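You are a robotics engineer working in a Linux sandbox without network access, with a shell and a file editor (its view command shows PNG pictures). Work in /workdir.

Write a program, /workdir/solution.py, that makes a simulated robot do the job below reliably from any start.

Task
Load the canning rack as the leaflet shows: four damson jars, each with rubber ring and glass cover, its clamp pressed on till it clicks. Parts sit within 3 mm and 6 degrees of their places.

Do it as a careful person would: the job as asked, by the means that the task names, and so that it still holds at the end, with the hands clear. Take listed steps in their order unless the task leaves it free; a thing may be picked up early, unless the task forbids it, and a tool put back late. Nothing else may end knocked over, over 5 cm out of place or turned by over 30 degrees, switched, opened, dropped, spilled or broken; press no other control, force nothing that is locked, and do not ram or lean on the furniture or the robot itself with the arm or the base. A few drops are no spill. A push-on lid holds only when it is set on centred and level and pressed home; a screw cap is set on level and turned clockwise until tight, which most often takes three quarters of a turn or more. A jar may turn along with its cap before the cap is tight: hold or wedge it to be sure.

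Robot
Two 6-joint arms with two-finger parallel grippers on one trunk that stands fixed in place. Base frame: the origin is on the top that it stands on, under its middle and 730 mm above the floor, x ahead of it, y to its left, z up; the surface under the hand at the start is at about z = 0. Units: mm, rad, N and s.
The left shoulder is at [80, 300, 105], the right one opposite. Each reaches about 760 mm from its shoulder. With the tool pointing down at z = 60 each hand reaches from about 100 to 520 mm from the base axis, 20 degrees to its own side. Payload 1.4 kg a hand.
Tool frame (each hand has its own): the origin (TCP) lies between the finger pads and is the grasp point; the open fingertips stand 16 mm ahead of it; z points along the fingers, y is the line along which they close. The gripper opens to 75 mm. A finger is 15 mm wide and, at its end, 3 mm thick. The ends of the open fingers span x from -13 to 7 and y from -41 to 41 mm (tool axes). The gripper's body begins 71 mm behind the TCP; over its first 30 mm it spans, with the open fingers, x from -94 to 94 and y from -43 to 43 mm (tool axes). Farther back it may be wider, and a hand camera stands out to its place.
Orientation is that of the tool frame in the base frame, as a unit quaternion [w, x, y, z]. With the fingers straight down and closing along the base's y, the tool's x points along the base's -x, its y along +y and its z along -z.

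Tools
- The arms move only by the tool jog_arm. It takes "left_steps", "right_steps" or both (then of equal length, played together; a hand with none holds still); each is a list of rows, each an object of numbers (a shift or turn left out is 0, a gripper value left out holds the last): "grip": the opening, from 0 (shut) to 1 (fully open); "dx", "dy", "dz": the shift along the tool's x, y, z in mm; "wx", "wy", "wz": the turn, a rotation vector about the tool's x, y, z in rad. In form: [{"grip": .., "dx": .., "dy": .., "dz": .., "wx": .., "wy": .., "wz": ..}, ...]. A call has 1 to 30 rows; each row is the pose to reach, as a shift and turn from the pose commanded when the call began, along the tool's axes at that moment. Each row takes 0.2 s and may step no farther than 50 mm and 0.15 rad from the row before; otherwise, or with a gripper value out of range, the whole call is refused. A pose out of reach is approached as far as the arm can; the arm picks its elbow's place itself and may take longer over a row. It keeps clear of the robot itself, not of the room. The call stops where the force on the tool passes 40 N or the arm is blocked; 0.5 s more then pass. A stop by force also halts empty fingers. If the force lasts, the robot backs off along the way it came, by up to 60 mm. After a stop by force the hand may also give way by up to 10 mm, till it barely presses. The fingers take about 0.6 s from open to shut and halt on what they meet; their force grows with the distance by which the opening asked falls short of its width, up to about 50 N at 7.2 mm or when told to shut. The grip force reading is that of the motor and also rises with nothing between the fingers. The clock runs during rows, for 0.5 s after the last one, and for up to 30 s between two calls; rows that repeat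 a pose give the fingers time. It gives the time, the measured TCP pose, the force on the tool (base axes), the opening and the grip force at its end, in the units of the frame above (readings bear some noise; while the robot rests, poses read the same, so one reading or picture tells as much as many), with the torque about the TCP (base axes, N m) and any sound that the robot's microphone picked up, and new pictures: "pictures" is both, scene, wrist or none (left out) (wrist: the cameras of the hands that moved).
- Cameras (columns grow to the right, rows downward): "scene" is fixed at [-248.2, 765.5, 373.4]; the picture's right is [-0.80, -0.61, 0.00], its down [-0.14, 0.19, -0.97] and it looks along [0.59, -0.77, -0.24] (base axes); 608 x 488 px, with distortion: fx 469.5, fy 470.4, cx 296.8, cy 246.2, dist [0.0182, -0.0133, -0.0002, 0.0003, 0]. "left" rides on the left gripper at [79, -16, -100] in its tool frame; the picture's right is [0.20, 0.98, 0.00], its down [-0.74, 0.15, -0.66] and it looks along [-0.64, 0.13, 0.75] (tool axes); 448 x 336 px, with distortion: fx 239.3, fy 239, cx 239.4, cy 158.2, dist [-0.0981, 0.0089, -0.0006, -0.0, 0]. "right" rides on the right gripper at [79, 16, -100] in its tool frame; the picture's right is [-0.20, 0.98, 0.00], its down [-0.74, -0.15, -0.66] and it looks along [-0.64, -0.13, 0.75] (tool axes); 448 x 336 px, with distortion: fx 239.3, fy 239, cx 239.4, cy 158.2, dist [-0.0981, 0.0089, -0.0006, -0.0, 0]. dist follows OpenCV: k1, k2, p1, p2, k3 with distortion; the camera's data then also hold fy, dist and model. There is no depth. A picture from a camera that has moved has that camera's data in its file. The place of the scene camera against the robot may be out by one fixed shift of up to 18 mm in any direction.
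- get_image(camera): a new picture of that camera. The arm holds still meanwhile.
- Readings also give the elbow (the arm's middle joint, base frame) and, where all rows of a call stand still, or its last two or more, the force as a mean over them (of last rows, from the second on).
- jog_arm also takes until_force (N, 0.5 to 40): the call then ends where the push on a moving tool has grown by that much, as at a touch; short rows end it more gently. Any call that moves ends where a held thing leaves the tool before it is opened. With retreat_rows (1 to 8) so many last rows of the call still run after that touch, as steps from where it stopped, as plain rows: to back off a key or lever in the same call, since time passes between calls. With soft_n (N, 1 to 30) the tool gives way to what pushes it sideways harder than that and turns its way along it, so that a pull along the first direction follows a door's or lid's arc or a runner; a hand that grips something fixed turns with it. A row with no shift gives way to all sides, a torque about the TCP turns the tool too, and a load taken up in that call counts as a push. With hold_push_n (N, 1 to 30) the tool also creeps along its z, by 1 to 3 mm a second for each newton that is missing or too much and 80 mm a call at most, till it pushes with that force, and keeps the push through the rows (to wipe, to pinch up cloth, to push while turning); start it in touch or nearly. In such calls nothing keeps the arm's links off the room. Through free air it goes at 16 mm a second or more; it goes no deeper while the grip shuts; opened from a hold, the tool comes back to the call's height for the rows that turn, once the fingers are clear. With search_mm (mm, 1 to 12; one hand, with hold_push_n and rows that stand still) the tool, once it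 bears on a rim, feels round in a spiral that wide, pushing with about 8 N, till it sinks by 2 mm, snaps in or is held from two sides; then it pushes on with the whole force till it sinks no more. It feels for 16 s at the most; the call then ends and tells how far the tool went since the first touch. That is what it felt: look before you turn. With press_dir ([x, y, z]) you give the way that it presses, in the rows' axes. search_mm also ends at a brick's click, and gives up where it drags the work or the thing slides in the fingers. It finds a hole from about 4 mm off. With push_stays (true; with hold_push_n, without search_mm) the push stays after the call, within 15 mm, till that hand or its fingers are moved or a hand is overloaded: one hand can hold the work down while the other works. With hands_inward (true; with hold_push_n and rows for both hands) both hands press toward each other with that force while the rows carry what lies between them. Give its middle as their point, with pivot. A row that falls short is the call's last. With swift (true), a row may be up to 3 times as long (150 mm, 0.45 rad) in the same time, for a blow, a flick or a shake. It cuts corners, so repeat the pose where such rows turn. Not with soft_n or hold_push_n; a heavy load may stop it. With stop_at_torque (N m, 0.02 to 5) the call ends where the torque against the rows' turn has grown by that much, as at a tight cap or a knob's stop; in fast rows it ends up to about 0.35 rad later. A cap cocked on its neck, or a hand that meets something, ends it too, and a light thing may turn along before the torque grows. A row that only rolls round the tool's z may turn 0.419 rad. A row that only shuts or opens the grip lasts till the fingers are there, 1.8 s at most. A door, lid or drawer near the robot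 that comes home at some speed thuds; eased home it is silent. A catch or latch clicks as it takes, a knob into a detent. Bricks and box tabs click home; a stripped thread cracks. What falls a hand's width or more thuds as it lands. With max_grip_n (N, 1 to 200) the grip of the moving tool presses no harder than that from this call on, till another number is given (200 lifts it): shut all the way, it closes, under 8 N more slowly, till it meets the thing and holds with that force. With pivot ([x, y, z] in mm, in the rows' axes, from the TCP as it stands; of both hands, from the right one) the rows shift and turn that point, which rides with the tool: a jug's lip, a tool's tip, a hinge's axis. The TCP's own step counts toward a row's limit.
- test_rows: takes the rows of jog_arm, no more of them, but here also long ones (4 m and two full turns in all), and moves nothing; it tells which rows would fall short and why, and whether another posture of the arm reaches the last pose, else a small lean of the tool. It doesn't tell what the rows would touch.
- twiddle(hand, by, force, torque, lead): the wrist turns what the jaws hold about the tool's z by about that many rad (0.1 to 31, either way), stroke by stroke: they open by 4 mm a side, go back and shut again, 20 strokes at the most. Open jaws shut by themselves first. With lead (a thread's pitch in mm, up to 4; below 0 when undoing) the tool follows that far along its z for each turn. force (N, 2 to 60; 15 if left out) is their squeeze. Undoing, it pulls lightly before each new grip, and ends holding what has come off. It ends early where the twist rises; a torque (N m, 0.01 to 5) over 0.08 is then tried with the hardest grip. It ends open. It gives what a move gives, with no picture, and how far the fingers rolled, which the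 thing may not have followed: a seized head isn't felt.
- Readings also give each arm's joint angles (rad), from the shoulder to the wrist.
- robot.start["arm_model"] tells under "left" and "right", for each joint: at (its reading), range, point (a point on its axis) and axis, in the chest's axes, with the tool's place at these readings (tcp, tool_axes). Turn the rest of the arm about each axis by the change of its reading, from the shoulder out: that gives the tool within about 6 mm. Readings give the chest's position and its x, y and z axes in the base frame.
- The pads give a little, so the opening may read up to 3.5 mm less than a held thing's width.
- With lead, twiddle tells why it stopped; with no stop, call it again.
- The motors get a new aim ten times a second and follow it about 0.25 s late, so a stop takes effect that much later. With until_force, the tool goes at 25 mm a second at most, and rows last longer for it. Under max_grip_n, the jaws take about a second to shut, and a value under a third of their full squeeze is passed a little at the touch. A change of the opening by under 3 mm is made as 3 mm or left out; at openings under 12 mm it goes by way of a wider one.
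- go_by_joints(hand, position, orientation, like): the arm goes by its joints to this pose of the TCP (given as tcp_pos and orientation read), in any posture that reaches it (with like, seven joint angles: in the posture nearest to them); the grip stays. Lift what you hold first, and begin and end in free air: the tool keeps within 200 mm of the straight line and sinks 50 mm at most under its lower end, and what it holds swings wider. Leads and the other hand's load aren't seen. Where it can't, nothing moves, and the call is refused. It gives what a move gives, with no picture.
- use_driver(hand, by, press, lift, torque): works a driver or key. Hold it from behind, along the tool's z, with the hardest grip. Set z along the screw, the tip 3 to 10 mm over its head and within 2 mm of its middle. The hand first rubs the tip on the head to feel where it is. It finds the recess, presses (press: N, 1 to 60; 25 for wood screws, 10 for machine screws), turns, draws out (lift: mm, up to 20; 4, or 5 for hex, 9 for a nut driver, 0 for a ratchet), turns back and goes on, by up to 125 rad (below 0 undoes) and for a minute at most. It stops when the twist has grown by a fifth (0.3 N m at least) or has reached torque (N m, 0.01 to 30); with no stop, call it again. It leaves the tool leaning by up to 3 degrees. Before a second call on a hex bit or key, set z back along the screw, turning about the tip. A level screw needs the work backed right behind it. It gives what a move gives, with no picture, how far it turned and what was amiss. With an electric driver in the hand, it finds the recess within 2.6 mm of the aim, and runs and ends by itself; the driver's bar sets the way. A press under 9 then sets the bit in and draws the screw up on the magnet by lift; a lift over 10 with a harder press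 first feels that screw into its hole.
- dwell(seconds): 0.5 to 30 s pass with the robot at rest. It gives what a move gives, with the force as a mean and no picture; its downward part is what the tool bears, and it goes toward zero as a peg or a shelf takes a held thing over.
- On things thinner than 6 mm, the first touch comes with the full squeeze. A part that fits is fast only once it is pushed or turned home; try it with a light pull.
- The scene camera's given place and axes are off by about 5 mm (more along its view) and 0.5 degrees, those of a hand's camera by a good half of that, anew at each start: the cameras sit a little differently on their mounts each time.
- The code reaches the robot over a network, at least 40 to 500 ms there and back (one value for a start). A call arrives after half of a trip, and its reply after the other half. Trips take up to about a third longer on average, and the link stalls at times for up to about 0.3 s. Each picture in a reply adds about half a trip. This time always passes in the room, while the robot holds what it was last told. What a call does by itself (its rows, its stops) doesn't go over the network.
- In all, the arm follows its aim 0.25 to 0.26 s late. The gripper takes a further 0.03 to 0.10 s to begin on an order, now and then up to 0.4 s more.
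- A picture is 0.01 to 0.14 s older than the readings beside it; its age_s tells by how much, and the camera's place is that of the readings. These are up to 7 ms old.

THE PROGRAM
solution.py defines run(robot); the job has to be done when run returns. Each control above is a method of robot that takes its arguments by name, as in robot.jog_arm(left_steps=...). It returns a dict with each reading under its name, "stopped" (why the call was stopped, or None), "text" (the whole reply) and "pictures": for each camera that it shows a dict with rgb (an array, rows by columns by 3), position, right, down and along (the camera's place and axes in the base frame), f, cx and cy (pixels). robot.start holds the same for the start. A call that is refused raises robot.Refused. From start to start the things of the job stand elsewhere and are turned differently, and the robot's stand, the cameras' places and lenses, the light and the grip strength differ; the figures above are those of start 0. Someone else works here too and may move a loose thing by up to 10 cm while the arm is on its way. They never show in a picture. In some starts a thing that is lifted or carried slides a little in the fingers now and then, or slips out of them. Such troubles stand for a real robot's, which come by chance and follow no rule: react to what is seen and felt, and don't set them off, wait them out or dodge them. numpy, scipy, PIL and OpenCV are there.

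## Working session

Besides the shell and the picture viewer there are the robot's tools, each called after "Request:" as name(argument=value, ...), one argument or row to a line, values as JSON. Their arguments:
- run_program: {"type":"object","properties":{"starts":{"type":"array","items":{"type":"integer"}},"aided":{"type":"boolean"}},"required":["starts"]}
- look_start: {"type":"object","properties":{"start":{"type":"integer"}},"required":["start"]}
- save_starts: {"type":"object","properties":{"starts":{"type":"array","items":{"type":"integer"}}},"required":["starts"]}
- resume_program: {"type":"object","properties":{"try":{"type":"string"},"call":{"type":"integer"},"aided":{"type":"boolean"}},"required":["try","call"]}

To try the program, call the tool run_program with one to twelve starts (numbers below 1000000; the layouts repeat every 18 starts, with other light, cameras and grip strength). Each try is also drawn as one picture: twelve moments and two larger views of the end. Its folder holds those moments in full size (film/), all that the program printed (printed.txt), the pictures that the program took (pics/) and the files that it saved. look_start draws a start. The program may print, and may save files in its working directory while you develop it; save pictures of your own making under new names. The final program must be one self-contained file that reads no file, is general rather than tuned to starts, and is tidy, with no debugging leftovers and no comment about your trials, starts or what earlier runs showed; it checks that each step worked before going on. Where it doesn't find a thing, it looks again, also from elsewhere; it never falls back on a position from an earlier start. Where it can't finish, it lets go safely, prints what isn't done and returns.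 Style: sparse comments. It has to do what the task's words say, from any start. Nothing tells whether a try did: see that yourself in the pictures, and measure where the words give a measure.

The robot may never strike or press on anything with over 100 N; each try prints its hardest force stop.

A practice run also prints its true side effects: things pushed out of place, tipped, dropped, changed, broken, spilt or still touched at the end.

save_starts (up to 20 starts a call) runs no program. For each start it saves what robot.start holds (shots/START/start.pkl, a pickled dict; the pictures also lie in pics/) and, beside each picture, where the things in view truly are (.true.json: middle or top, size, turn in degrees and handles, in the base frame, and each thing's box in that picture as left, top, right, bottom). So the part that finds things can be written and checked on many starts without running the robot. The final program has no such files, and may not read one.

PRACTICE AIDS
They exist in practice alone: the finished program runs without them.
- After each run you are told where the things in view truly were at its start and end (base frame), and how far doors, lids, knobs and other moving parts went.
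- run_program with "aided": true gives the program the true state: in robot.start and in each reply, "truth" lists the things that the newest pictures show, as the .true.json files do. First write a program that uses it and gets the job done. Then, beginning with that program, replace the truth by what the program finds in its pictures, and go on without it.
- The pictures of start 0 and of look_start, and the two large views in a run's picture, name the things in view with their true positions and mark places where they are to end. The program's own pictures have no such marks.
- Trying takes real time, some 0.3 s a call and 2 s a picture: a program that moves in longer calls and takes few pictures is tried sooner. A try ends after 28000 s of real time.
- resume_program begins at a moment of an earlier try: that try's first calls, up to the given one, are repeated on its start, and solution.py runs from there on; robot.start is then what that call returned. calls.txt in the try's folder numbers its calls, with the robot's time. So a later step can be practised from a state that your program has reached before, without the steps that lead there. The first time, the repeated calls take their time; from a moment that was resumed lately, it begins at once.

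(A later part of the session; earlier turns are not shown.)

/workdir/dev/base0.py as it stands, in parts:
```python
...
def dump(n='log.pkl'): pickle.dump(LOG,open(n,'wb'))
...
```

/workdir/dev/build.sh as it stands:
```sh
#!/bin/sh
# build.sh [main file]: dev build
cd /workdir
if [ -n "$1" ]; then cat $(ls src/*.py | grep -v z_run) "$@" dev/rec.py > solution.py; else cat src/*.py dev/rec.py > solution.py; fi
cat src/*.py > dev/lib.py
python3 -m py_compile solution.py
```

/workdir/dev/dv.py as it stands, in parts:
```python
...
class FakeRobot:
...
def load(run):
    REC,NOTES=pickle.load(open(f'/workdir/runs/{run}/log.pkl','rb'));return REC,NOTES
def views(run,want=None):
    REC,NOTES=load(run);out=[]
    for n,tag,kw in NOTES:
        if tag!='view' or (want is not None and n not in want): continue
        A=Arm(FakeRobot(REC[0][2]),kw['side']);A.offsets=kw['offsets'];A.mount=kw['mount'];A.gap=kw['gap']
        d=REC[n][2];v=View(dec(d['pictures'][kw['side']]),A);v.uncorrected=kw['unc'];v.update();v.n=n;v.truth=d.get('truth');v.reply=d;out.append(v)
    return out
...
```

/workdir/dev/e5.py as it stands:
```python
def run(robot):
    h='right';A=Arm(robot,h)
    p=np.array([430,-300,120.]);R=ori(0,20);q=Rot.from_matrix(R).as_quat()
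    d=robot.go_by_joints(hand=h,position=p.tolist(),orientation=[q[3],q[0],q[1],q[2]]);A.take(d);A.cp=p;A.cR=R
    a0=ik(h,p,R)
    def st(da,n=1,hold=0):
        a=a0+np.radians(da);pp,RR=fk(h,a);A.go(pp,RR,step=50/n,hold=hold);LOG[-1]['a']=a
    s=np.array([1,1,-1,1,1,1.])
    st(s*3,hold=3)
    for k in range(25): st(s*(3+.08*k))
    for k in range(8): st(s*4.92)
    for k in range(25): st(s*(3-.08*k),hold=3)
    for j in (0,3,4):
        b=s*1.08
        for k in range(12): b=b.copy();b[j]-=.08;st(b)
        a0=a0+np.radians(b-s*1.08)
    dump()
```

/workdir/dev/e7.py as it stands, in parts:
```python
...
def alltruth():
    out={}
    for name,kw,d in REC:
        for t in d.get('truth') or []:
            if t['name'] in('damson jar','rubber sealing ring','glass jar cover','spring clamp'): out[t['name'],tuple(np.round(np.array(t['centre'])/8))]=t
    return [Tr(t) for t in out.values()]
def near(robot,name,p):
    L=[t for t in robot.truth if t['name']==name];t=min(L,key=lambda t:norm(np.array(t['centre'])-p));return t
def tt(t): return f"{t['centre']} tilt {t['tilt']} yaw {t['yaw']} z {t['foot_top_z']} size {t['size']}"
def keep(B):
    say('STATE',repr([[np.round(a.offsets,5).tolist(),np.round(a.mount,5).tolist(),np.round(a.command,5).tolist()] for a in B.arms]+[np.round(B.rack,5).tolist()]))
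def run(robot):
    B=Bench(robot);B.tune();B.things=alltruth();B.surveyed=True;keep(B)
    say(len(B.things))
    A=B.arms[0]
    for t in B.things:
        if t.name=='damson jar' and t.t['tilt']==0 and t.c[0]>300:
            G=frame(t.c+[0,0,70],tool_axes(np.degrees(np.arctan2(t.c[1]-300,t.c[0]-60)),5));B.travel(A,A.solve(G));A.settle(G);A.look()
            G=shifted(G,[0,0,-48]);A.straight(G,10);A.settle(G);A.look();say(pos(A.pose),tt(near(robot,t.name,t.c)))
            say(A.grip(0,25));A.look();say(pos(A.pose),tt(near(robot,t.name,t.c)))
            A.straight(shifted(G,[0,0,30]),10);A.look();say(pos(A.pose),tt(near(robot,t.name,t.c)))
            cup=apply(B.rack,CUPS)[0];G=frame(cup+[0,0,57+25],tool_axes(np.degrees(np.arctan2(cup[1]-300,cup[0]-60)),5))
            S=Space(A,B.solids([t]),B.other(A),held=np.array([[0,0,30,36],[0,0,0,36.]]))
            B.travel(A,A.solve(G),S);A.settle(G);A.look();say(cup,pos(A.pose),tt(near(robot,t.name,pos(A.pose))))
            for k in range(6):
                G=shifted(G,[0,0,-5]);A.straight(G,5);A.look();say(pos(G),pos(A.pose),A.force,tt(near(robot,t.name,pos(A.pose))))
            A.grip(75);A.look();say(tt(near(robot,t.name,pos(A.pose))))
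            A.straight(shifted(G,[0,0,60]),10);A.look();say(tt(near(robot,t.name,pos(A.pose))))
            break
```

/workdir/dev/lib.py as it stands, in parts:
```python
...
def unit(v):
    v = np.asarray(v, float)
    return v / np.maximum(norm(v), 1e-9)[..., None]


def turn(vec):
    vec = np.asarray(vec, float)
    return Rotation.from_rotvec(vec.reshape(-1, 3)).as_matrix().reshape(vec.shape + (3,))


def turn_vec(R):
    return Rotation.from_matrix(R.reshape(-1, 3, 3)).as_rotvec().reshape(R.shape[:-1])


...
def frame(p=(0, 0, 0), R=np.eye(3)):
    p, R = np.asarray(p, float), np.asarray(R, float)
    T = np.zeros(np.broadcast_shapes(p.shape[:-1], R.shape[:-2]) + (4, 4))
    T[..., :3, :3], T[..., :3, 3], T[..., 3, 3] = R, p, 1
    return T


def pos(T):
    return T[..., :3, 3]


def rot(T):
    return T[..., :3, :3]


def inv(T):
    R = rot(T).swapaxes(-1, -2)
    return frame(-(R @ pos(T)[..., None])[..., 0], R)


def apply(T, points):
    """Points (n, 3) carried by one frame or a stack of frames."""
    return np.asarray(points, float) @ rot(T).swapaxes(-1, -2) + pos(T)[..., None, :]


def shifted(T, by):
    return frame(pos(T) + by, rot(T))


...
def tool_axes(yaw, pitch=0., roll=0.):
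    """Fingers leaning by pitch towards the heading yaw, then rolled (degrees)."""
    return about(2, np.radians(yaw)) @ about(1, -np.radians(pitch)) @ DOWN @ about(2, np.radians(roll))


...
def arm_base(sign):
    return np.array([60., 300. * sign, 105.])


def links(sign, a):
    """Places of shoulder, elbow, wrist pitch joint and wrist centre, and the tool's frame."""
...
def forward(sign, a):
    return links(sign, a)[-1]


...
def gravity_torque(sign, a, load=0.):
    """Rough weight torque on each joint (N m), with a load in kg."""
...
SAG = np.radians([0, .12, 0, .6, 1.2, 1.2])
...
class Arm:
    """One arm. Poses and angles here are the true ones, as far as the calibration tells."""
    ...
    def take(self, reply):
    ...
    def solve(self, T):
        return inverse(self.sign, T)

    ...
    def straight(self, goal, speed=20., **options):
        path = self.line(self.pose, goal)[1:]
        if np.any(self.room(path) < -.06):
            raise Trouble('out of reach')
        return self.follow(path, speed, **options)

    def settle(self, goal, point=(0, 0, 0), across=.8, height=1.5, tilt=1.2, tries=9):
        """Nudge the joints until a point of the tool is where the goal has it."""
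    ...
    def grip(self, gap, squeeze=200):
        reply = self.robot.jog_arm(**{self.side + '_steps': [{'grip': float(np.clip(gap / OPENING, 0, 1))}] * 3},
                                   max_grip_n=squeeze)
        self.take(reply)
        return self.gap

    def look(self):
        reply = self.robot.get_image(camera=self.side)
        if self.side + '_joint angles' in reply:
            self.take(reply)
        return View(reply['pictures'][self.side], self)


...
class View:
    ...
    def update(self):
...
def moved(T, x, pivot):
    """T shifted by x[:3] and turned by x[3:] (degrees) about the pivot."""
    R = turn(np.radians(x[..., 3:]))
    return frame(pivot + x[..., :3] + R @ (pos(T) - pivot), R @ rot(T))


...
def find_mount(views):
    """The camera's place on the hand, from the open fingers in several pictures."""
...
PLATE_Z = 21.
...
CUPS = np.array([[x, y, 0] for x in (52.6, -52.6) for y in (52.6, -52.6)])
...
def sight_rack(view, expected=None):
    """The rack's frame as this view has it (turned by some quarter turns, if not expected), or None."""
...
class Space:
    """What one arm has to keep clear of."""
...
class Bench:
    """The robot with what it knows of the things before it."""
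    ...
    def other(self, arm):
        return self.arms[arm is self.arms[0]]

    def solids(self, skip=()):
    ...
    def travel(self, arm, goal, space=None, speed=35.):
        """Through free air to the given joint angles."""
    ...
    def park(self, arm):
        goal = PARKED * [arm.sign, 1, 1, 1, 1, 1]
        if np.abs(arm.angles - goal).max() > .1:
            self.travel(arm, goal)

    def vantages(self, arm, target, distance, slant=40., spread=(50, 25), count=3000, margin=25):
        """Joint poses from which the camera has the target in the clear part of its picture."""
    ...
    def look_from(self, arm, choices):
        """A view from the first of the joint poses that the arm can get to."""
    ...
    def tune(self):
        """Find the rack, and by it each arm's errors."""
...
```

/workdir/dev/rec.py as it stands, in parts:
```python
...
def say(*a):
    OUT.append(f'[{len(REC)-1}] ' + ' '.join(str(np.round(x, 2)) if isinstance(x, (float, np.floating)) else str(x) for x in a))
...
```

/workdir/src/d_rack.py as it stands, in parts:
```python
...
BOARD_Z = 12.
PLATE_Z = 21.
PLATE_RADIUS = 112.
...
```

View /workdir/v/a.png

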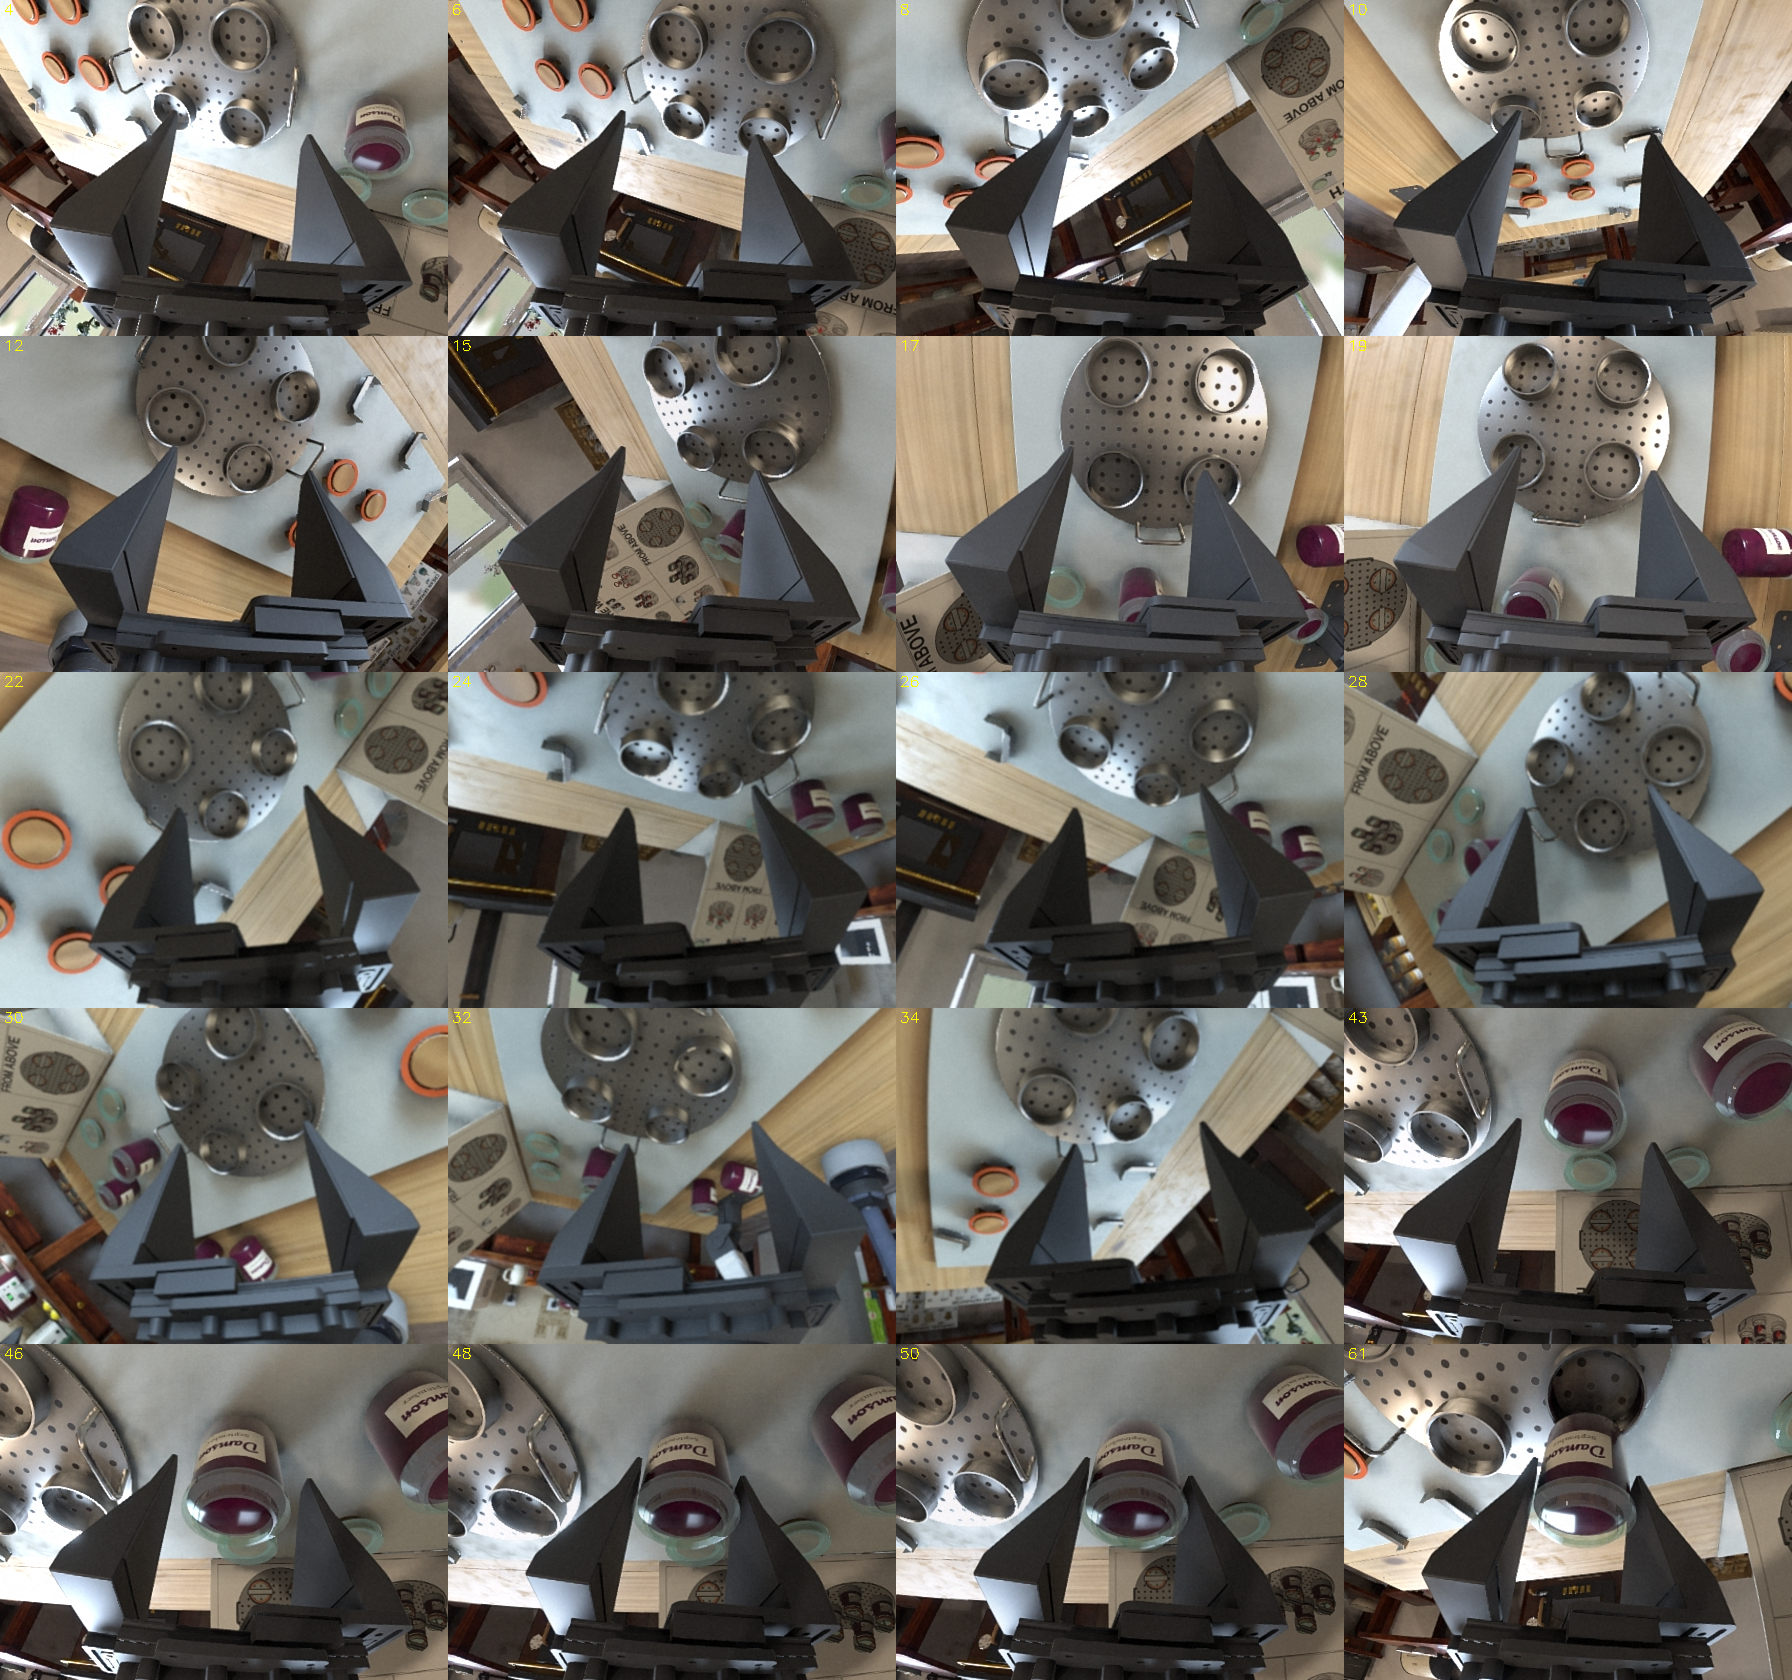

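```bash
cd /workdir && cat > dev/t.py <<'E'
from dv import *
REC,_=load('010_start2')
V=views('010_start2');rack=frame([377,0,PLATE_Z])
print(REC[4][2].keys(),REC[4][2]['text'])
D={'2b':[]}
for v in V[:15]:
    p=v.reply['pictures'][v.arm.side];A=v.arm;A.take(REC[v.n-1][2] if 'left_tcp_pos' in REC[v.n-1][2] else REC[v.n-2][2])
    C=frame(p['position'],Rotation.from_matrix(np.c_[p['right'],p['down'],p['along']]).as_matrix());M=forward(A.sign,A.read)@A.nominal_mount
    last=[w for w in V if w.arm.side==A.side][-1] if A.side=='left' else None
    T=sight_rack(v,rack)
    print(v.n,A.side,np.degrees(A.read).round(),pos(C)-pos(M),np.degrees(turn_vec(rot(C)@rot(M).T)),p['age_s'])
for n in range(51,61): print(n,REC[n][0],np.degrees(REC[n][2]['left_joint angles']),REC[n][2]['left_tcp_pos'],REC[n][2]['stopped'],REC[n][2]['text'][:100].replace('\n',' '))
E
cd dev && python3 t.py
```

```text
dict_keys(['stopped', 'text', 'taken', 'truth', 'pictures']) taken
4 left [-24.  13.  -7. -16. -20.  12.] [-0.95 -0.7   0.36] [ 0.07  0.01 -0.01] 0.043
6 left [-37.  17. -15. -19. -15.  23.] [-1.   -0.73  0.55] [ 0.09 -0.02 -0.04] 0.055
8 left [-57.  21. -17. -14.  29.   5.] [-0.75 -0.29  0.68] [ 0.1  -0.1  -0.01] 0.037
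10 left [-37.  25. -27. -12.  -8. -69.] [-0.89 -0.5   0.29] [ 0.04 -0.01 -0.1 ] 0.042
12 left [-63.   8.   1. -23.  22. -95.] [-1.18 -0.47  0.76] [-0.02 -0.07 -0.08] 0.048
15 left [-56.   3.   8. -34.  25. 105.] [-0.93 -0.45  0.39] [ 0.1  -0.05  0.03] 0.024
17 left [-24.  27. -18. -17. -23. 107.] [-1.13 -0.59  0.73] [-0.04 -0.02 -0.1 ] 0.03
19 left [-15.   2.  22. -42. -40. 104.] [-0.72 -0.32  0.38] [ 0.01 -0.01 -0.05] 0.037
22 right [ 19.  13.  -1. -29.  35. -47.] [-0.57  0.51 -0.  ] [ 0.01 -0.06  0.01] 0.026
24 right [ 44.  10.  -5. -28.  -3.   2.] [-0.39 -0.09  0.11] [-0.02 -0.13  0.06] 0.02
26 right [ 49.  27. -31. -10.  -8.   3.] [-0.72  0.08 -0.19] [-0.03 -0.02  0.08] 0.042
28 right [ 74.  26. -10. -18. -42.  72.] [-0.62  0.56 -0.08] [-0.03  0.02  0.15] 0.044
30 right [ 55.  -8.  21. -40. -14. 102.] [-0.51  0.51 -0.24] [0.07 0.02 0.12] 0.042
32 right [ 34.  15. -12.  -9.  20.  96.] [-0.93  0.45 -0.04] [0.05 0.   0.08] 0.039
34 right [ 45.  17. -17. -18.  -9. -89.] [-0.49  0.42  0.19] [ 0.06  0.06 -0.08] 0.046
51 jog_arm [33.12 57.52  0.   23.61 86.69 88.58 -0.57] [462.8, 33.3, 99.2] None time_s: 95.1 left_tcp_pos: [462.8, 33.3, 99.2] left_orientation: [0.098, 0.289, 0.951, -0.041] left_
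52 jog_arm [32.89 57.58  0.   24.29 86.69 88.69 -0.69] [462.1, 35.5, 96.2] None time_s: 95.9 left_tcp_pos: [462.1, 35.5, 96.2] left_orientation: [0.092, 0.289, 0.952, -0.039] left_
53 jog_arm [32.72 57.93  0.   21.6  88.29 88.69 -1.72] [464.1, 38.1, 104.8] None time_s: 96.9 left_tcp_pos: [464.1, 38.1, 104.8] left_orientation: [0.1, 0.295, 0.95, -0.039] left_fo
54 jog_arm [32.37 55.18  0.   30.02 87.38 88.52 -1.89] [449.6, 49.1, 92.0] None time_s: 98.0 left_tcp_pos: [449.6, 49.1, 92.0] left_orientation: [0.059, 0.296, 0.953, -0.03] left_f
55 jog_arm [33.   56.78  0.   22.8  87.49 88.69 -1.2 ] [462.3, 35.4, 108.7] None time_s: 99.0 left_tcp_pos: [462.3, 35.4, 108.7] left_orientation: [0.105, 0.293, 0.949, -0.042] left
56 jog_arm [32.77 56.61  0.   27.22 87.38 88.58 -1.09] [453.9, 42.2, 92.1] None time_s: 99.8 left_tcp_pos: [453.9, 42.2, 92.1] left_orientation: [0.07, 0.292, 0.953, -0.033] left_f
57 jog_arm [33.   56.78  0.   22.52 87.72 88.69 -0.97] [462.4, 35.4, 110.3] None time_s: 101.2 left_tcp_pos: [462.4, 35.4, 110.3] left_orientation: [0.106, 0.292, 0.95, -0.042] left
58 jog_arm [32.77 56.32  0.   27.9  87.61 88.52 -1.2 ] [451.5, 43.4, 92.0] None time_s: 102.4 left_tcp_pos: [451.5, 43.4, 92.0] left_orientation: [0.066, 0.292, 0.953, -0.032] left
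59 jog_arm [33.   56.09  0.   23.61 87.72 88.69 -0.97] [460.3, 36.5, 111.2] None time_s: 103.4 left_tcp_pos: [460.3, 36.5, 111.2] left_orientation: [0.103, 0.292, 0.95, -0.042] left
60 jog_arm [32.89 56.21  0.   27.62 88.41 88.58 -1.09] [449.1, 44.5, 93.7] None time_s: 104.4 left_tcp_pos: [449.1, 44.5, 93.7] left_orientation: [0.062, 0.292, 0.954, -0.031] left
```

```bash
cd /workdir && python3 - <<'E'
s=open('dev/e7.py').read()
open('dev/aid.py','w').write(s[:s.index('def run(')]+'''
def heading(A,p): return np.degrees(np.arctan2(p[1]-300*A.sign,p[0]-60))
''')
open('dev/e8.py','w').write('''
def run(robot):
    B=Bench(robot);B.tune();B.things=alltruth();keep(B)
    for A in B.arms:
        ch=np.r_[B.vantages(A,pos(B.rack),(170,330),50)[:12],[a for a in B.vantages(A,pos(B.rack),(150,260),60,(70,50)) if abs(a[4])<.25][:10]]
        for a in ch: B.look_from(A,[a])
        B.park(A)
    B.things=alltruth();B.surveyed=True
    A=B.arms[0]
    for t in B.things:
        if t.name=='damson jar' and t.t['tilt']==0 and 430>t.c[0]>280:
            G=frame(t.c+[0,0,70],tool_axes(heading(A,t.c),25));B.travel(A,A.solve(G));A.settle(G);A.look()
            G=shifted(G,[0,0,-48]);A.straight(G,10);A.settle(G);A.look();say(pos(A.pose),tt(near(robot,t.name,t.c)))
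            say(A.grip(0,25));A.look();say(pos(A.pose),tt(near(robot,t.name,t.c)))
            A.straight(shifted(G,[0,0,30]),10);A.look();say(pos(A.pose),tt(near(robot,t.name,t.c)))
            cup=apply(B.rack,CUPS)[2];G=frame(cup+[0,0,57+25],tool_axes(heading(A,cup),25))
            S=Space(A,B.solids([t]),B.other(A),held=np.array([[-14,0,30,33],[0,0,0,33.]]))
            B.travel(A,A.solve(G),S);A.settle(G);A.look();say(cup,pos(A.pose),tt(near(robot,t.name,pos(A.pose))))
            for k in range(5):
                G=shifted(G,[0,0,-7]);A.straight(G,5,touching=True);A.look();say(pos(G),pos(A.pose),A.force,tt(near(robot,t.name,pos(A.pose))))
            A.grip(75);A.look();say(tt(near(robot,t.name,pos(A.pose))))
            A.straight(shifted(G,[0,0,60]),10);A.look();say(tt(near(robot,t.name,pos(A.pose))))
            break
''')
E
dev/build.sh dev/aid.py dev/e8.py
```

```text
(no output)
```

Request:
run_program(
  starts=[3,4,9,13],
  aided=true,
)

```text
start 3: the program ran to its end; ended at 308 s after 134 calls; force stops 0; side effects: none; picture: runs/011_start3/film.png
truly, at the start (base frame, mm): damson jar middle [150.0, 50.0, 28.0], turned -86.0 degrees; rubber sealing ring middle [292.0, -90.0, 27.0], turned -90.0 degrees; glass jar cover middle [292.0, 495.0, 29.0], turned -90.0 degrees; damson jar middle [143.0, 382.0, 28.0], turned 94.0 degrees; rubber sealing ring middle [292.0, -185.0, 27.0], turned -90.0 degrees; glass jar cover middle [392.0, 495.0, 29.0], turned -90.0 degrees; damson jar middle [392.0, 295.0, 47.0], turned -81.0 degrees; rubber sealing ring middle [392.0, -90.0, 27.0], turned -90.0 degrees; glass jar cover middle [492.0, 395.0, 29.0], turned -90.0 degrees; damson jar middle [413.0, 410.0, 47.0], turned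 86.0 degrees; rubber sealing ring middle [392.0, -185.0, 27.0], turned -90.0 degrees; glass jar cover middle [492.0, 295.0, 29.0], turned -90.0 degrees; spring clamp middle [205.0, -376.0, 17.0], turned 10.0 degrees; spring clamp middle [517.0, -250.0, 19.0], turned 117.0 degrees; spring clamp middle [570.0, -82.0, 17.0], turned 112.0 degrees; spring clamp middle [535.0, 42.0, 19.0], turned 146.0 degrees
truly, at the end (base frame, mm): damson jar middle [150.0, 50.0, 28.0], turned -86.0 degrees; rubber sealing ring middle [292.0, -90.0, 27.0], turned -90.0 degrees; glass jar cover middle [292.0, 495.0, 29.0], turned -90.0 degrees; damson jar middle [143.0, 382.0, 28.0], turned 94.0 degrees; rubber sealing ring middle [292.0, -185.0, 27.0], turned -90.0 degrees; glass jar cover middle [392.0, 495.0, 29.0], turned -90.0 degrees; damson jar middle [325.0, 152.0, 53.0], turned -106.0 degrees; rubber sealing ring middle [392.0, -90.0, 27.0], turned -90.0 degrees; glass jar cover middle [492.0, 395.0, 29.0], turned -90.0 degrees; damson jar middle [413.0, 410.0, 47.0], turned 86.0 degrees; rubber sealing ring middle [392.0, -185.0, 27.0], turned -90.0 degrees; glass jar cover middle [492.0, 295.0, 29.0], turned -90.0 degrees; spring clamp middle [205.0, -376.0, 17.0], turned 10.0 degrees; spring clamp middle [517.0, -250.0, 19.0], turned 117.0 degrees; spring clamp middle [570.0, -82.0, 17.0], turned 112.0 degrees; spring clamp middle [535.0, 42.0, 19.0], turned 146.0 degrees

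start 4: the program ran to its end; ended at 76 s after 35 calls; force stops 0; side effects: none; picture: runs/011_start4/film.png
truly, at the start (base frame, mm): damson jar middle [180.0, -7.0, 35.0], turned -149.0 degrees; rubber sealing ring middle [292.0, -190.0, 27.0], turned -90.0 degrees; glass jar cover middle [292.0, 395.0, 29.0], turned -90.0 degrees; damson jar middle [257.0, 281.0, 47.0], turned 175.0 degrees; rubber sealing ring middle [292.0, -285.0, 27.0], turned -90.0 degrees; glass jar cover middle [392.0, 395.0, 29.0], turned -90.0 degrees; damson jar middle [392.0, 195.0, 47.0], turned -81.0 degrees; rubber sealing ring middle [392.0, -190.0, 27.0], turned -90.0 degrees; glass jar cover middle [492.0, 295.0, 29.0], turned -90.0 degrees; damson jar middle [392.0, 295.0, 47.0], turned -69.0 degrees; rubber sealing ring middle [392.0, -285.0, 27.0], turned -90.0 degrees; glass jar cover middle [492.0, 195.0, 29.0], turned -90.0 degrees; spring clamp middle [163.0, -159.0, 7.0], turned -85.0 degrees; spring clamp middle [366.0, -432.0, 19.0], turned 76.0 degrees; spring clamp middle [446.0, -416.0, 19.0], turned -12.0 degrees; spring clamp middle [485.0, -362.0, 19.0], turned -151.0 degrees
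truly, at the end (base frame, mm): damson jar middle [180.0, -7.0, 35.0], turned -149.0 degrees; rubber sealing ring middle [292.0, -190.0, 27.0], turned -90.0 degrees; glass jar cover middle [292.0, 395.0, 29.0], turned -90.0 degrees; damson jar middle [257.0, 281.0, 47.0], turned 175.0 degrees; rubber sealing ring middle [292.0, -285.0, 27.0], turned -90.0 degrees; glass jar cover middle [392.0, 395.0, 29.0], turned -90.0 degrees; damson jar middle [392.0, 195.0, 47.0], turned -81.0 degrees; rubber sealing ring middle [392.0, -190.0, 27.0], turned -90.0 degrees; glass jar cover middle [492.0, 295.0, 29.0], turned -90.0 degrees; damson jar middle [392.0, 295.0, 47.0], turned -69.0 degrees; rubber sealing ring middle [392.0, -285.0, 27.0], turned -90.0 degrees; glass jar cover middle [492.0, 195.0, 29.0], turned -90.0 degrees; spring clamp middle [163.0, -159.0, 7.0], turned -85.0 degrees; spring clamp middle [366.0, -432.0, 19.0], turned 76.0 degrees; spring clamp middle [446.0, -416.0, 19.0], turned -12.0 degrees; spring clamp middle [485.0, -362.0, 19.0], turned -151.0 degrees
Traceback (most recent call last):
  File "solution.py", line 991, in run
    try: _run(Rec(robot))
         ~~~~^^^^^^^^^^^^
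  File "solution.py", line 937, in run
    ch=np.r_[B.vantages(A,pos(B.rack),(170,330),50)[:12],[a for a in B.vantages(A,pos(B.rack),(150,260),60,(70,50)) if abs(a[4])<.25][:10]]
       ~~~~~^^^^^^^^^^^^^^^^^^^^^^^^^^^^^^^^^^^^^^^^^^^^^^^^^^^^^^^^^^^^^^^^^^^^^^^^^^^^^^^^^^^^^^^^^^^^^^^^^^^^^^^^^^^^^^^^^^^^^^^^^^^^^^^
ValueError: all the input arrays must have same number of dimensions, but the array at index 0 has 2 dimension(s) and the array at index 1 has 1 dimension(s)

start 9: the program ran to its end; ended at 77 s after 36 calls; force stops 0; side effects: none; picture: runs/011_start9/film.png
truly, at the start (base frame, mm): damson jar middle [151.0, 275.0, 28.0], turned -91.0 degrees; rubber sealing ring middle [292.0, -390.0, 27.0], turned -90.0 degrees; glass jar cover middle [292.0, 195.0, 29.0], turned -90.0 degrees; damson jar middle [145.0, 128.0, 28.0], turned -88.0 degrees; rubber sealing ring middle [292.0, -485.0, 27.0], turned -90.0 degrees; glass jar cover middle [392.0, 195.0, 29.0], turned -90.0 degrees; damson jar middle [375.0, -13.0, 47.0], turned -165.0 degrees; rubber sealing ring middle [392.0, -390.0, 27.0], turned -90.0 degrees; glass jar cover middle [492.0, 95.0, 29.0], turned -90.0 degrees; damson jar middle [392.0, 95.0, 47.0], turned -69.0 degrees; rubber sealing ring middle [392.0, -485.0, 27.0], turned -90.0 degrees; glass jar cover middle [492.0, -5.0, 29.0], turned -90.0 degrees; spring clamp middle [176.0, -604.0, 7.0], turned -88.0 degrees; spring clamp middle [332.0, -595.0, 29.0], turned -90.0 degrees; spring clamp middle [460.0, -569.0, 19.0], turned 100.0 degrees; spring clamp middle [535.0, -566.0, 19.0], turned 166.0 degrees
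truly, at the end (base frame, mm): damson jar middle [151.0, 275.0, 28.0], turned -91.0 degrees; rubber sealing ring middle [292.0, -390.0, 27.0], turned -90.0 degrees; glass jar cover middle [292.0, 195.0, 29.0], turned -90.0 degrees; damson jar middle [145.0, 128.0, 28.0], turned -88.0 degrees; rubber sealing ring middle [292.0, -485.0, 27.0], turned -90.0 degrees; glass jar cover middle [392.0, 195.0, 29.0], turned -90.0 degrees; damson jar middle [375.0, -13.0, 47.0], turned -165.0 degrees; rubber sealing ring middle [392.0, -390.0, 27.0], turned -90.0 degrees; glass jar cover middle [492.0, 95.0, 29.0], turned -90.0 degrees; damson jar middle [392.0, 95.0, 47.0], turned -69.0 degrees; rubber sealing ring middle [392.0, -485.0, 27.0], turned -90.0 degrees; glass jar cover middle [492.0, -5.0, 29.0], turned -90.0 degrees; spring clamp middle [176.0, -604.0, 7.0], turned -88.0 degrees; spring clamp middle [332.0, -595.0, 29.0], turned -90.0 degrees; spring clamp middle [460.0, -569.0, 19.0], turned 100.0 degrees; spring clamp middle [535.0, -566.0, 19.0], turned 166.0 degrees
Traceback (most recent call last):
  File "solution.py", line 991, in run
    try: _run(Rec(robot))
         ~~~~^^^^^^^^^^^^
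  File "solution.py", line 937, in run
    ch=np.r_[B.vantages(A,pos(B.rack),(170,330),50)[:12],[a for a in B.vantages(A,pos(B.rack),(150,260),60,(70,50)) if abs(a[4])<.25][:10]]
       ~~~~~^^^^^^^^^^^^^^^^^^^^^^^^^^^^^^^^^^^^^^^^^^^^^^^^^^^^^^^^^^^^^^^^^^^^^^^^^^^^^^^^^^^^^^^^^^^^^^^^^^^^^^^^^^^^^^^^^^^^^^^^^^^^^^^
ValueError: all the input arrays must have same number of dimensions, but the array at index 0 has 2 dimension(s) and the array at index 1 has 1 dimension(s)

start 13: the program ran to its end; ended at 82 s after 36 calls; force stops 0; side effects: none; picture: runs/011_start13/film.png
truly, at the start (base frame, mm): damson jar middle [166.0, 66.0, 35.0], turned -38.0 degrees; rubber sealing ring middle [292.0, -240.0, 27.0], turned -90.0 degrees; glass jar cover middle [292.0, 345.0, 29.0], turned -90.0 degrees; damson jar middle [252.0, 258.0, 47.0], turned 44.0 degrees; rubber sealing ring middle [292.0, -335.0, 27.0], turned -90.0 degrees; glass jar cover middle [392.0, 345.0, 29.0], turned -90.0 degrees; damson jar middle [378.0, 158.0, 47.0], turned 70.0 degrees; rubber sealing ring middle [392.0, -240.0, 27.0], turned -90.0 degrees; glass jar cover middle [492.0, 245.0, 29.0], turned -90.0 degrees; damson jar middle [483.0, 377.0, 47.0], turned -148.0 degrees; rubber sealing ring middle [392.0, -335.0, 27.0], turned -90.0 degrees; glass jar cover middle [492.0, 145.0, 29.0], turned -90.0 degrees; spring clamp middle [194.0, -174.0, 16.0], turned 22.0 degrees; spring clamp middle [488.0, -321.0, 19.0], turned 172.0 degrees; spring clamp middle [531.0, -248.0, 19.0], turned 124.0 degrees; spring clamp middle [390.0, -505.0, 19.0], turned 95.0 degrees
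truly, at the end (base frame, mm): damson jar middle [166.0, 66.0, 35.0], turned -38.0 degrees; rubber sealing ring middle [292.0, -240.0, 27.0], turned -90.0 degrees; glass jar cover middle [292.0, 345.0, 29.0], turned -90.0 degrees; damson jar middle [252.0, 258.0, 47.0], turned 44.0 degrees; rubber sealing ring middle [292.0, -335.0, 27.0], turned -90.0 degrees; glass jar cover middle [392.0, 345.0, 29.0], turned -90.0 degrees; damson jar middle [378.0, 158.0, 47.0], turned 70.0 degrees; rubber sealing ring middle [392.0, -240.0, 27.0], turned -90.0 degrees; glass jar cover middle [492.0, 245.0, 29.0], turned -90.0 degrees; damson jar middle [483.0, 377.0, 47.0], turned -148.0 degrees; rubber sealing ring middle [392.0, -335.0, 27.0], turned -90.0 degrees; glass jar cover middle [492.0, 145.0, 29.0], turned -90.0 degrees; spring clamp middle [194.0, -174.0, 16.0], turned 22.0 degrees; spring clamp middle [488.0, -321.0, 19.0], turned 172.0 degrees; spring clamp middle [531.0, -248.0, 19.0], turned 124.0 degrees; spring clamp middle [390.0, -505.0, 19.0], turned 95.0 degrees
Traceback (most recent call last):
  File "solution.py", line 991, in run
    try: _run(Rec(robot))
         ~~~~^^^^^^^^^^^^
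  File "solution.py", line 937, in run
    ch=np.r_[B.vantages(A,pos(B.rack),(170,330),50)[:12],[a for a in B.vantages(A,pos(B.rack),(150,260),60,(70,50)) if abs(a[4])<.25][:10]]
       ~~~~~^^^^^^^^^^^^^^^^^^^^^^^^^^^^^^^^^^^^^^^^^^^^^^^^^^^^^^^^^^^^^^^^^^^^^^^^^^^^^^^^^^^^^^^^^^^^^^^^^^^^^^^^^^^^^^^^^^^^^^^^^^^^^^^
ValueError: all the input arrays must have same number of dimensions, but the array at index 0 has 2 dimension(s) and the array at index 1 has 1 dimension(s)
```

```bash
cd /workdir && for s in 3 4 9 13; do grep -v STATE runs/011_start$s/out.txt | sed 's/size.*//' | cut -c1-200; done
```

```text
[19] tune left 0.98 7 1.06 [361.87  93.85  21.  ] [ 0.25 -1.22 -0.07  3.11 -3.23 -0.11]
[34] tune right 0.97 14 1.03 [372.92 109.71  21.  ] [ 2.65 -1.16 -1.07 -2.04 -1.09  3.24]
[112] [392.14 295.04  69.11] [392.0, 295.0, 47.0] tilt 0 yaw -81.0 z [12.0, 82.0] 
[113] 54.7
[114] [392.48 298.03  69.16] [392.0, 291.0, 48.0] tilt 3 yaw -83.0 z [11.0, 85.0] 
[116] [384.5  294.29  91.83] [382.0, 286.0, 71.0] tilt 3 yaw -83.0 z [34.0, 108.0] 
[120] [318.33 160.24  21.  ] [319.09 160.36 102.28] [315.0, 160.0, 81.0] tilt 2 yaw -111.0 z [44.0, 117.0] 
[122] [318.33 160.24  96.  ] [318.72 159.76  96.85] [ 0.  -0.3  0. ] [315.0, 159.0, 75.0] tilt 2 yaw -110.0 z [39.0, 111.0] 
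[124] [318.33 160.24  89.  ] [319.7  159.18  93.65] [ 1.3 -0.9  2.9] [316.0, 158.0, 72.0] tilt 2 yaw -111.0 z [36.0, 108.0] 
[126] [318.33 160.24  82.  ] [326.06 155.47  90.84] [ 1.4 -0.3  4. ] [320.0, 156.0, 70.0] tilt 7 yaw -110.0 z [31.0, 109.0] 
[128] [318.33 160.24  75.  ] [331.88 152.72  87.8 ] [-0.4 -1.8  4.6] [324.0, 153.0, 68.0] tilt 10 yaw -111.0 z [27.0, 109.0] 
[130] [318.33 160.24  68.  ] [335.55 150.21  84.02] [ 1.1 -3.3  6.5] [328.0, 150.0, 63.0] tilt 11 yaw -111.0 z [21.0, 104.0] 
[132] [325.0, 152.0, 53.0] tilt 0 yaw -106.0 z [18.0, 88.0] 
[134] [325.0, 152.0, 53.0] tilt 0 yaw -106.0 z [18.0, 88.0] 
cpu 4
[19] tune left 0.97 7 0.93 [384.95   3.29  21.  ] [-0.16 -1.52 -0.43 -1.2   0.58 -2.72]
[34] tune right 0.97 14 1.09 [393.6   10.14  21.  ] [ 1.39 -1.2  -0.89 -4.54  0.86  0.56]
Traceback (most recent call last):
  File "solution.py", line 991, in run
    try: _run(Rec(robot))
         ~~~~^^^^^^^^^^^^
  File "solution.py", line 937, in run
    ch=np.r_[B.vantages(A,pos(B.rack),(170,330),50)[:12],[a for a in B.vantages(A,pos(B.rack),(150,260),60,(70,50)) if abs(a[4])<.25][:10]]
       ~~~~~^^^^^^^^^^^^^^^^^^^^^^^^^^^^^^^^^^^^^^^^^^^^^^^^^^^^^^^^^^^^^^^^^^^^^^^^^^^^^^^^^^^^^^^^^^^^^^^^^^^^^^^^^^^^^^^^^^^^^^^^^^^^^^^
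ValueError: all the input arrays must have same number of dimensions, but the array at index 0 has 2 dimension(s) and the array at index 1 has 1 dimension(s)

cpu 2
[18] tune left 0.97 7 0.61 [ 375.25 -201.47   21.  ] [-0.46 -1.67  0.1   0.2   0.81  3.56]
[35] tune right 0.97 14 0.92 [ 372.75 -204.31   21.  ] [-0.45 -1.28 -0.43  1.7  -0.54  1.08]
Traceback (most recent call last):
  File "solution.py", line 991, in run
    try: _run(Rec(robot))
         ~~~~^^^^^^^^^^^^
  File "solution.py", line 937, in run
    ch=np.r_[B.vantages(A,pos(B.rack),(170,330),50)[:12],[a for a in B.vantages(A,pos(B.rack),(150,260),60,(70,50)) if abs(a[4])<.25][:10]]
       ~~~~~^^^^^^^^^^^^^^^^^^^^^^^^^^^^^^^^^^^^^^^^^^^^^^^^^^^^^^^^^^^^^^^^^^^^^^^^^^^^^^^^^^^^^^^^^^^^^^^^^^^^^^^^^^^^^^^^^^^^^^^^^^^^^^^
ValueError: all the input arrays must have same number of dimensions, but the array at index 0 has 2 dimension(s) and the array at index 1 has 1 dimension(s)

cpu 2
[18] tune left 0.98 7 0.75 [382.83 -44.22  21.  ] [-0.09 -1.69 -0.15 -0.83  0.66 -3.66]
[34] tune right 0.97 14 1.07 [379.85 -50.21  21.  ] [ 0.24 -1.15 -0.82 -0.   -0.39  0.77]
Traceback (most recent call last):
  File "solution.py", line 991, in run
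    try: _run(Rec(robot))
         ~~~~^^^^^^^^^^^^
  File "solution.py", line 937, in run
    ch=np.r_[B.vantages(A,pos(B.rack),(170,330),50)[:12],[a for a in B.vantages(A,pos(B.rack),(150,260),60,(70,50)) if abs(a[4])<.25][:10]]
       ~~~~~^^^^^^^^^^^^^^^^^^^^^^^^^^^^^^^^^^^^^^^^^^^^^^^^^^^^^^^^^^^^^^^^^^^^^^^^^^^^^^^^^^^^^^^^^^^^^^^^^^^^^^^^^^^^^^^^^^^^^^^^^^^^^^^
ValueError: all the input arrays must have same number of dimensions, but the array at index 0 has 2 dimension(s) and the array at index 1 has 1 dimension(s)

cpu 2
```

```bash
cd /workdir && sed -i 's/^PLATE_Z = 21\./PLATE_Z = 18./' src/d_rack.py && dev/build.sh dev/aid.py dev/e8.py && cat > dev/t.py <<'E'
from dv import *
D=pickle.load(open('../v/cal2.pkl','rb'));D={k:v for k,v in D.items() if k in('1','19','0','2')}
C={'1':(327,-50),'19':(327,-50),'0':(377,-100),'2':(377,0)}
for run,c in (('010_start2',(377,0)),('011_start3',(377,100)),('011_start4',(377,0)),('011_start9',(377,-200)),('011_start13',(377,-50))):
    REC,_=load(run);V=[v for v in views(run) if v.gap>74 and v.n<108];C[run]=c;D[run]=[]
    arms={s:Arm(FakeRobot(REC[0][2]),s) for s in('left','right')}
    for s,A in arms.items(): A.mount=find_mount([v for v in V if v.arm.side==s])[0]
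    byn={v.n:v for v in V}
    for n,(name,kw,d) in enumerate(REC):
        if 'left_tcp_pos' in d:
            for A in arms.values(): A.take(d)
        if n in byn:
            v=byn[n];A=arms[v.arm.side];v.arm.mount=A.mount;v.update();T=sight_rack(v,frame([*c,18]))
            if T is not None: D[run].append((A.sign,A.read,A.play,A.mount,A.nominal_mount,inv(v.camera)@T,np.array(d['pictures'][A.side]['position'])))
    print(run,len(D[run]),len(V))
pickle.dump((D,C),open('../v/cal3.pkl','wb'))
E
cd dev && python3 t.py && cat > cal2.py <<'E'
from dv import *
import sys
D,C=pickle.load(open('../v/cal3.pkl','rb'))
G=[]
for n,L in D.items():
    for s in(1,-1):
        l=[d for d in L if d[0]==s];read=np.array([d[1] for d in l])
        G.append(dict(n=n,s=s,read=read,play=np.array([d[2] for d in l]),seen=np.array([d[5] for d in l]),m=l[0][3],t=gravity_torque(s,read),giv=np.mean(np.array([d[6] for d in l])-pos(forward(s,read)@l[0][4]),0)))
def fit(use,local=''):
    names=dict(sag=6,play=6,z=1,scale=1,mnt=6,given=1,tb=6,gain=6,hand=3,m6=2);loc=dict(off=(6,2.5),own=(6,np.array([1,1,1,.2,.2,.2])),base=(3,2),btilt=(2,.5),lgain=(6,1.),lsag=(6,np.array([1,.1,.1,.5,1,1])),ltb=(6,.2),link=(3,1.5))
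    names={k:v for k,v in names.items() if k in use.split()};loc={k:v for k,v in loc.items() if k in ['off']+local.split()};NG=sum(names.values());NL=sum(v[0] for v in loc.values())
    from collections import defaultdict
    def one(d,xg,xl):
        g=defaultdict(float);k=0
        for n,m in names.items(): g[n]=xg[k:k+m];k+=m
        k=0
        for n,(m,sg) in loc.items(): g[n]=xl[k:k+m]*sg;k+=m
        s=d['s'];t=d['t'];a=d['read']+d['play']*(1+g['play'])+(SAG+np.radians(g['sag']+g['lsag']))*t+np.radians(g['off']+(g['tb']+g['ltb'])*np.tanh(t/.05)+(g['gain']+g['lgain'])*(d['read']-d['read'].mean(0)))
        T=forward(s,a)
        if 'link' in loc:
            sh,el,pi,ce,_,_=links(s,a);T=shifted(T,unit(el-sh)*g['link'][0]+unit(pi-el)*g['link'][1]+unit(ce-pi)*g['link'][2])
        T=T@frame(np.zeros(3)+g['hand'])@moved(d['m'],np.zeros(6)+g['mnt']*np.array([1,s,1,s,1,s])+g['own'],pos(d['m']))
        T=shifted(T,g['given']*d['giv']+g['base'])
        if 'btilt' in loc: T=moved(T,np.r_[0,0,0,g['btilt'],0],arm_base(s)) if 0 else frame(arm_base(s),turn(np.radians(np.r_[g['btilt'],0])))@frame(-arm_base(s))@T
        sn=d['seen'].copy();sn[:,:3,3]*=1+g['scale']/100
        o=inv(frame([*C[d['n']],18+np.sum(g['z'])]))@T@sn
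        return np.r_[np.c_[pos(o),4*np.degrees(turn_vec(rot(o)))].ravel(),xl]
    xg=np.zeros(NG);XL=np.zeros((len(G),NL))
    for it in range(3):
        rows=[];R=[]
        for i,d in enumerate(G):
            r=one(d,xg,XL[i]);J=np.zeros((len(r),NG+NL*len(G)))
            for c in range(NG): J[:,c]=(one(d,xg+1e-4*np.eye(NG)[c],XL[i])-r)/1e-4
            for c in range(NL): J[:,NG+NL*i+c]=(one(d,xg,XL[i]+1e-4*np.eye(NL)[c])-r)/1e-4
            rows.append(J);R.append(r)
        J=np.r_[np.concatenate(rows),np.eye(NG,NG+NL*len(G))/5];dx=np.linalg.lstsq(J,-np.r_[np.concatenate(R),xg/5],rcond=None)[0];xg+=dx[:NG];XL+=dx[NG:].reshape(XL.shape)
    O=[one(d,xg,XL[i])[:-NL].reshape(-1,6) for i,d in enumerate(G)];k=0;txt=''
    for n,m in names.items(): txt+=f' {n} {xg[k:k+m]}';k+=m
    print(use,'|',local,'rms',np.sqrt((np.concatenate(O)**2).mean(0))/[1,1,1,4,4,4],txt, 'locsd',XL.std(0)[6:] if local else '',flush=True);return xg,XL,O
if __name__=='__main__':
    for u in ('','z','scale','mnt','sag','play','tb','gain','given'): fit(u)
    for l in ('own','base','btilt','lgain','lsag','ltb','link'): fit('scale',l)
E
python3 cal2.py
```

```text
010_start2 17 17
011_start3 44 44
011_start4 15 15
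011_start9 15 15
011_start13 15 15
 |  rms [1.59 1.41 1.57 0.36 0.34 0.25]  locsd 
z |  rms [1.56 1.43 1.57 0.37 0.33 0.25]  z [2.69] locsd 
scale |  rms [1.57 1.42 1.54 0.36 0.33 0.25]  scale [-0.43] locsd 
mnt |  rms [1.59 1.35 1.47 0.38 0.32 0.24]  mnt [ 1.14 -1.14  0.34 -0.12 -0.09 -0.1 ] locsd 
sag |  rms [1.7  1.32 1.54 0.33 0.33 0.24]  sag [ 0.    0.    0.18 -0.35 -0.48 -3.85] locsd 
play |  rms [1.59 1.4  1.56 0.35 0.33 0.24]  play [-0.23 -0.    0.   -0.77 -0.6  -0.64] locsd 
tb |  rms [1.63 1.4  1.57 0.35 0.34 0.24]  tb [ 0.   -2.09  1.26 -0.07 -0.02 -0.25] locsd 
gain |  rms [1.63 1.38 1.54 0.31 0.32 0.25]  gain [ 0.39 -0.05  0.03  0.28  0.56  0.07] locsd 
given |  rms [1.61 1.42 1.57 0.36 0.34 0.25]  given [1.24] locsd 
scale | own rms [1.14 0.98 1.42 0.35 0.32 0.23]  scale [-0.53] locsd [0.61 0.72 2.05 0.66 0.71 0.26]
scale | base rms [0.71 0.68 0.88 0.26 0.26 0.16]  scale [-0.45] locsd [3.09 1.29 0.5 ]
scale | btilt rms [1.34 1.26 1.31 0.25 0.2  0.2 ]  scale [-0.45] locsd [1.11 0.78]
scale | lgain rms [0.95 0.81 0.96 0.35 0.27 0.26]  scale [-0.66] locsd [0.51 0.68 0.45 0.59 0.42 0.08]
scale | lsag rms [1.1  0.91 1.02 0.39 0.28 0.26]  scale [-0.61] locsd [0.   0.94 0.38 0.69 0.99 0.3 ]
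scale | ltb rms [1.3  1.12 1.52 0.37 0.3  0.24]  scale [-0.47] locsd [0.   0.04 0.03 0.3  0.97 0.52]
scale | link rms [1.46 1.38 1.14 0.37 0.32 0.25]  scale [-0.53] locsd [0.6  1.81 0.5 ]
```

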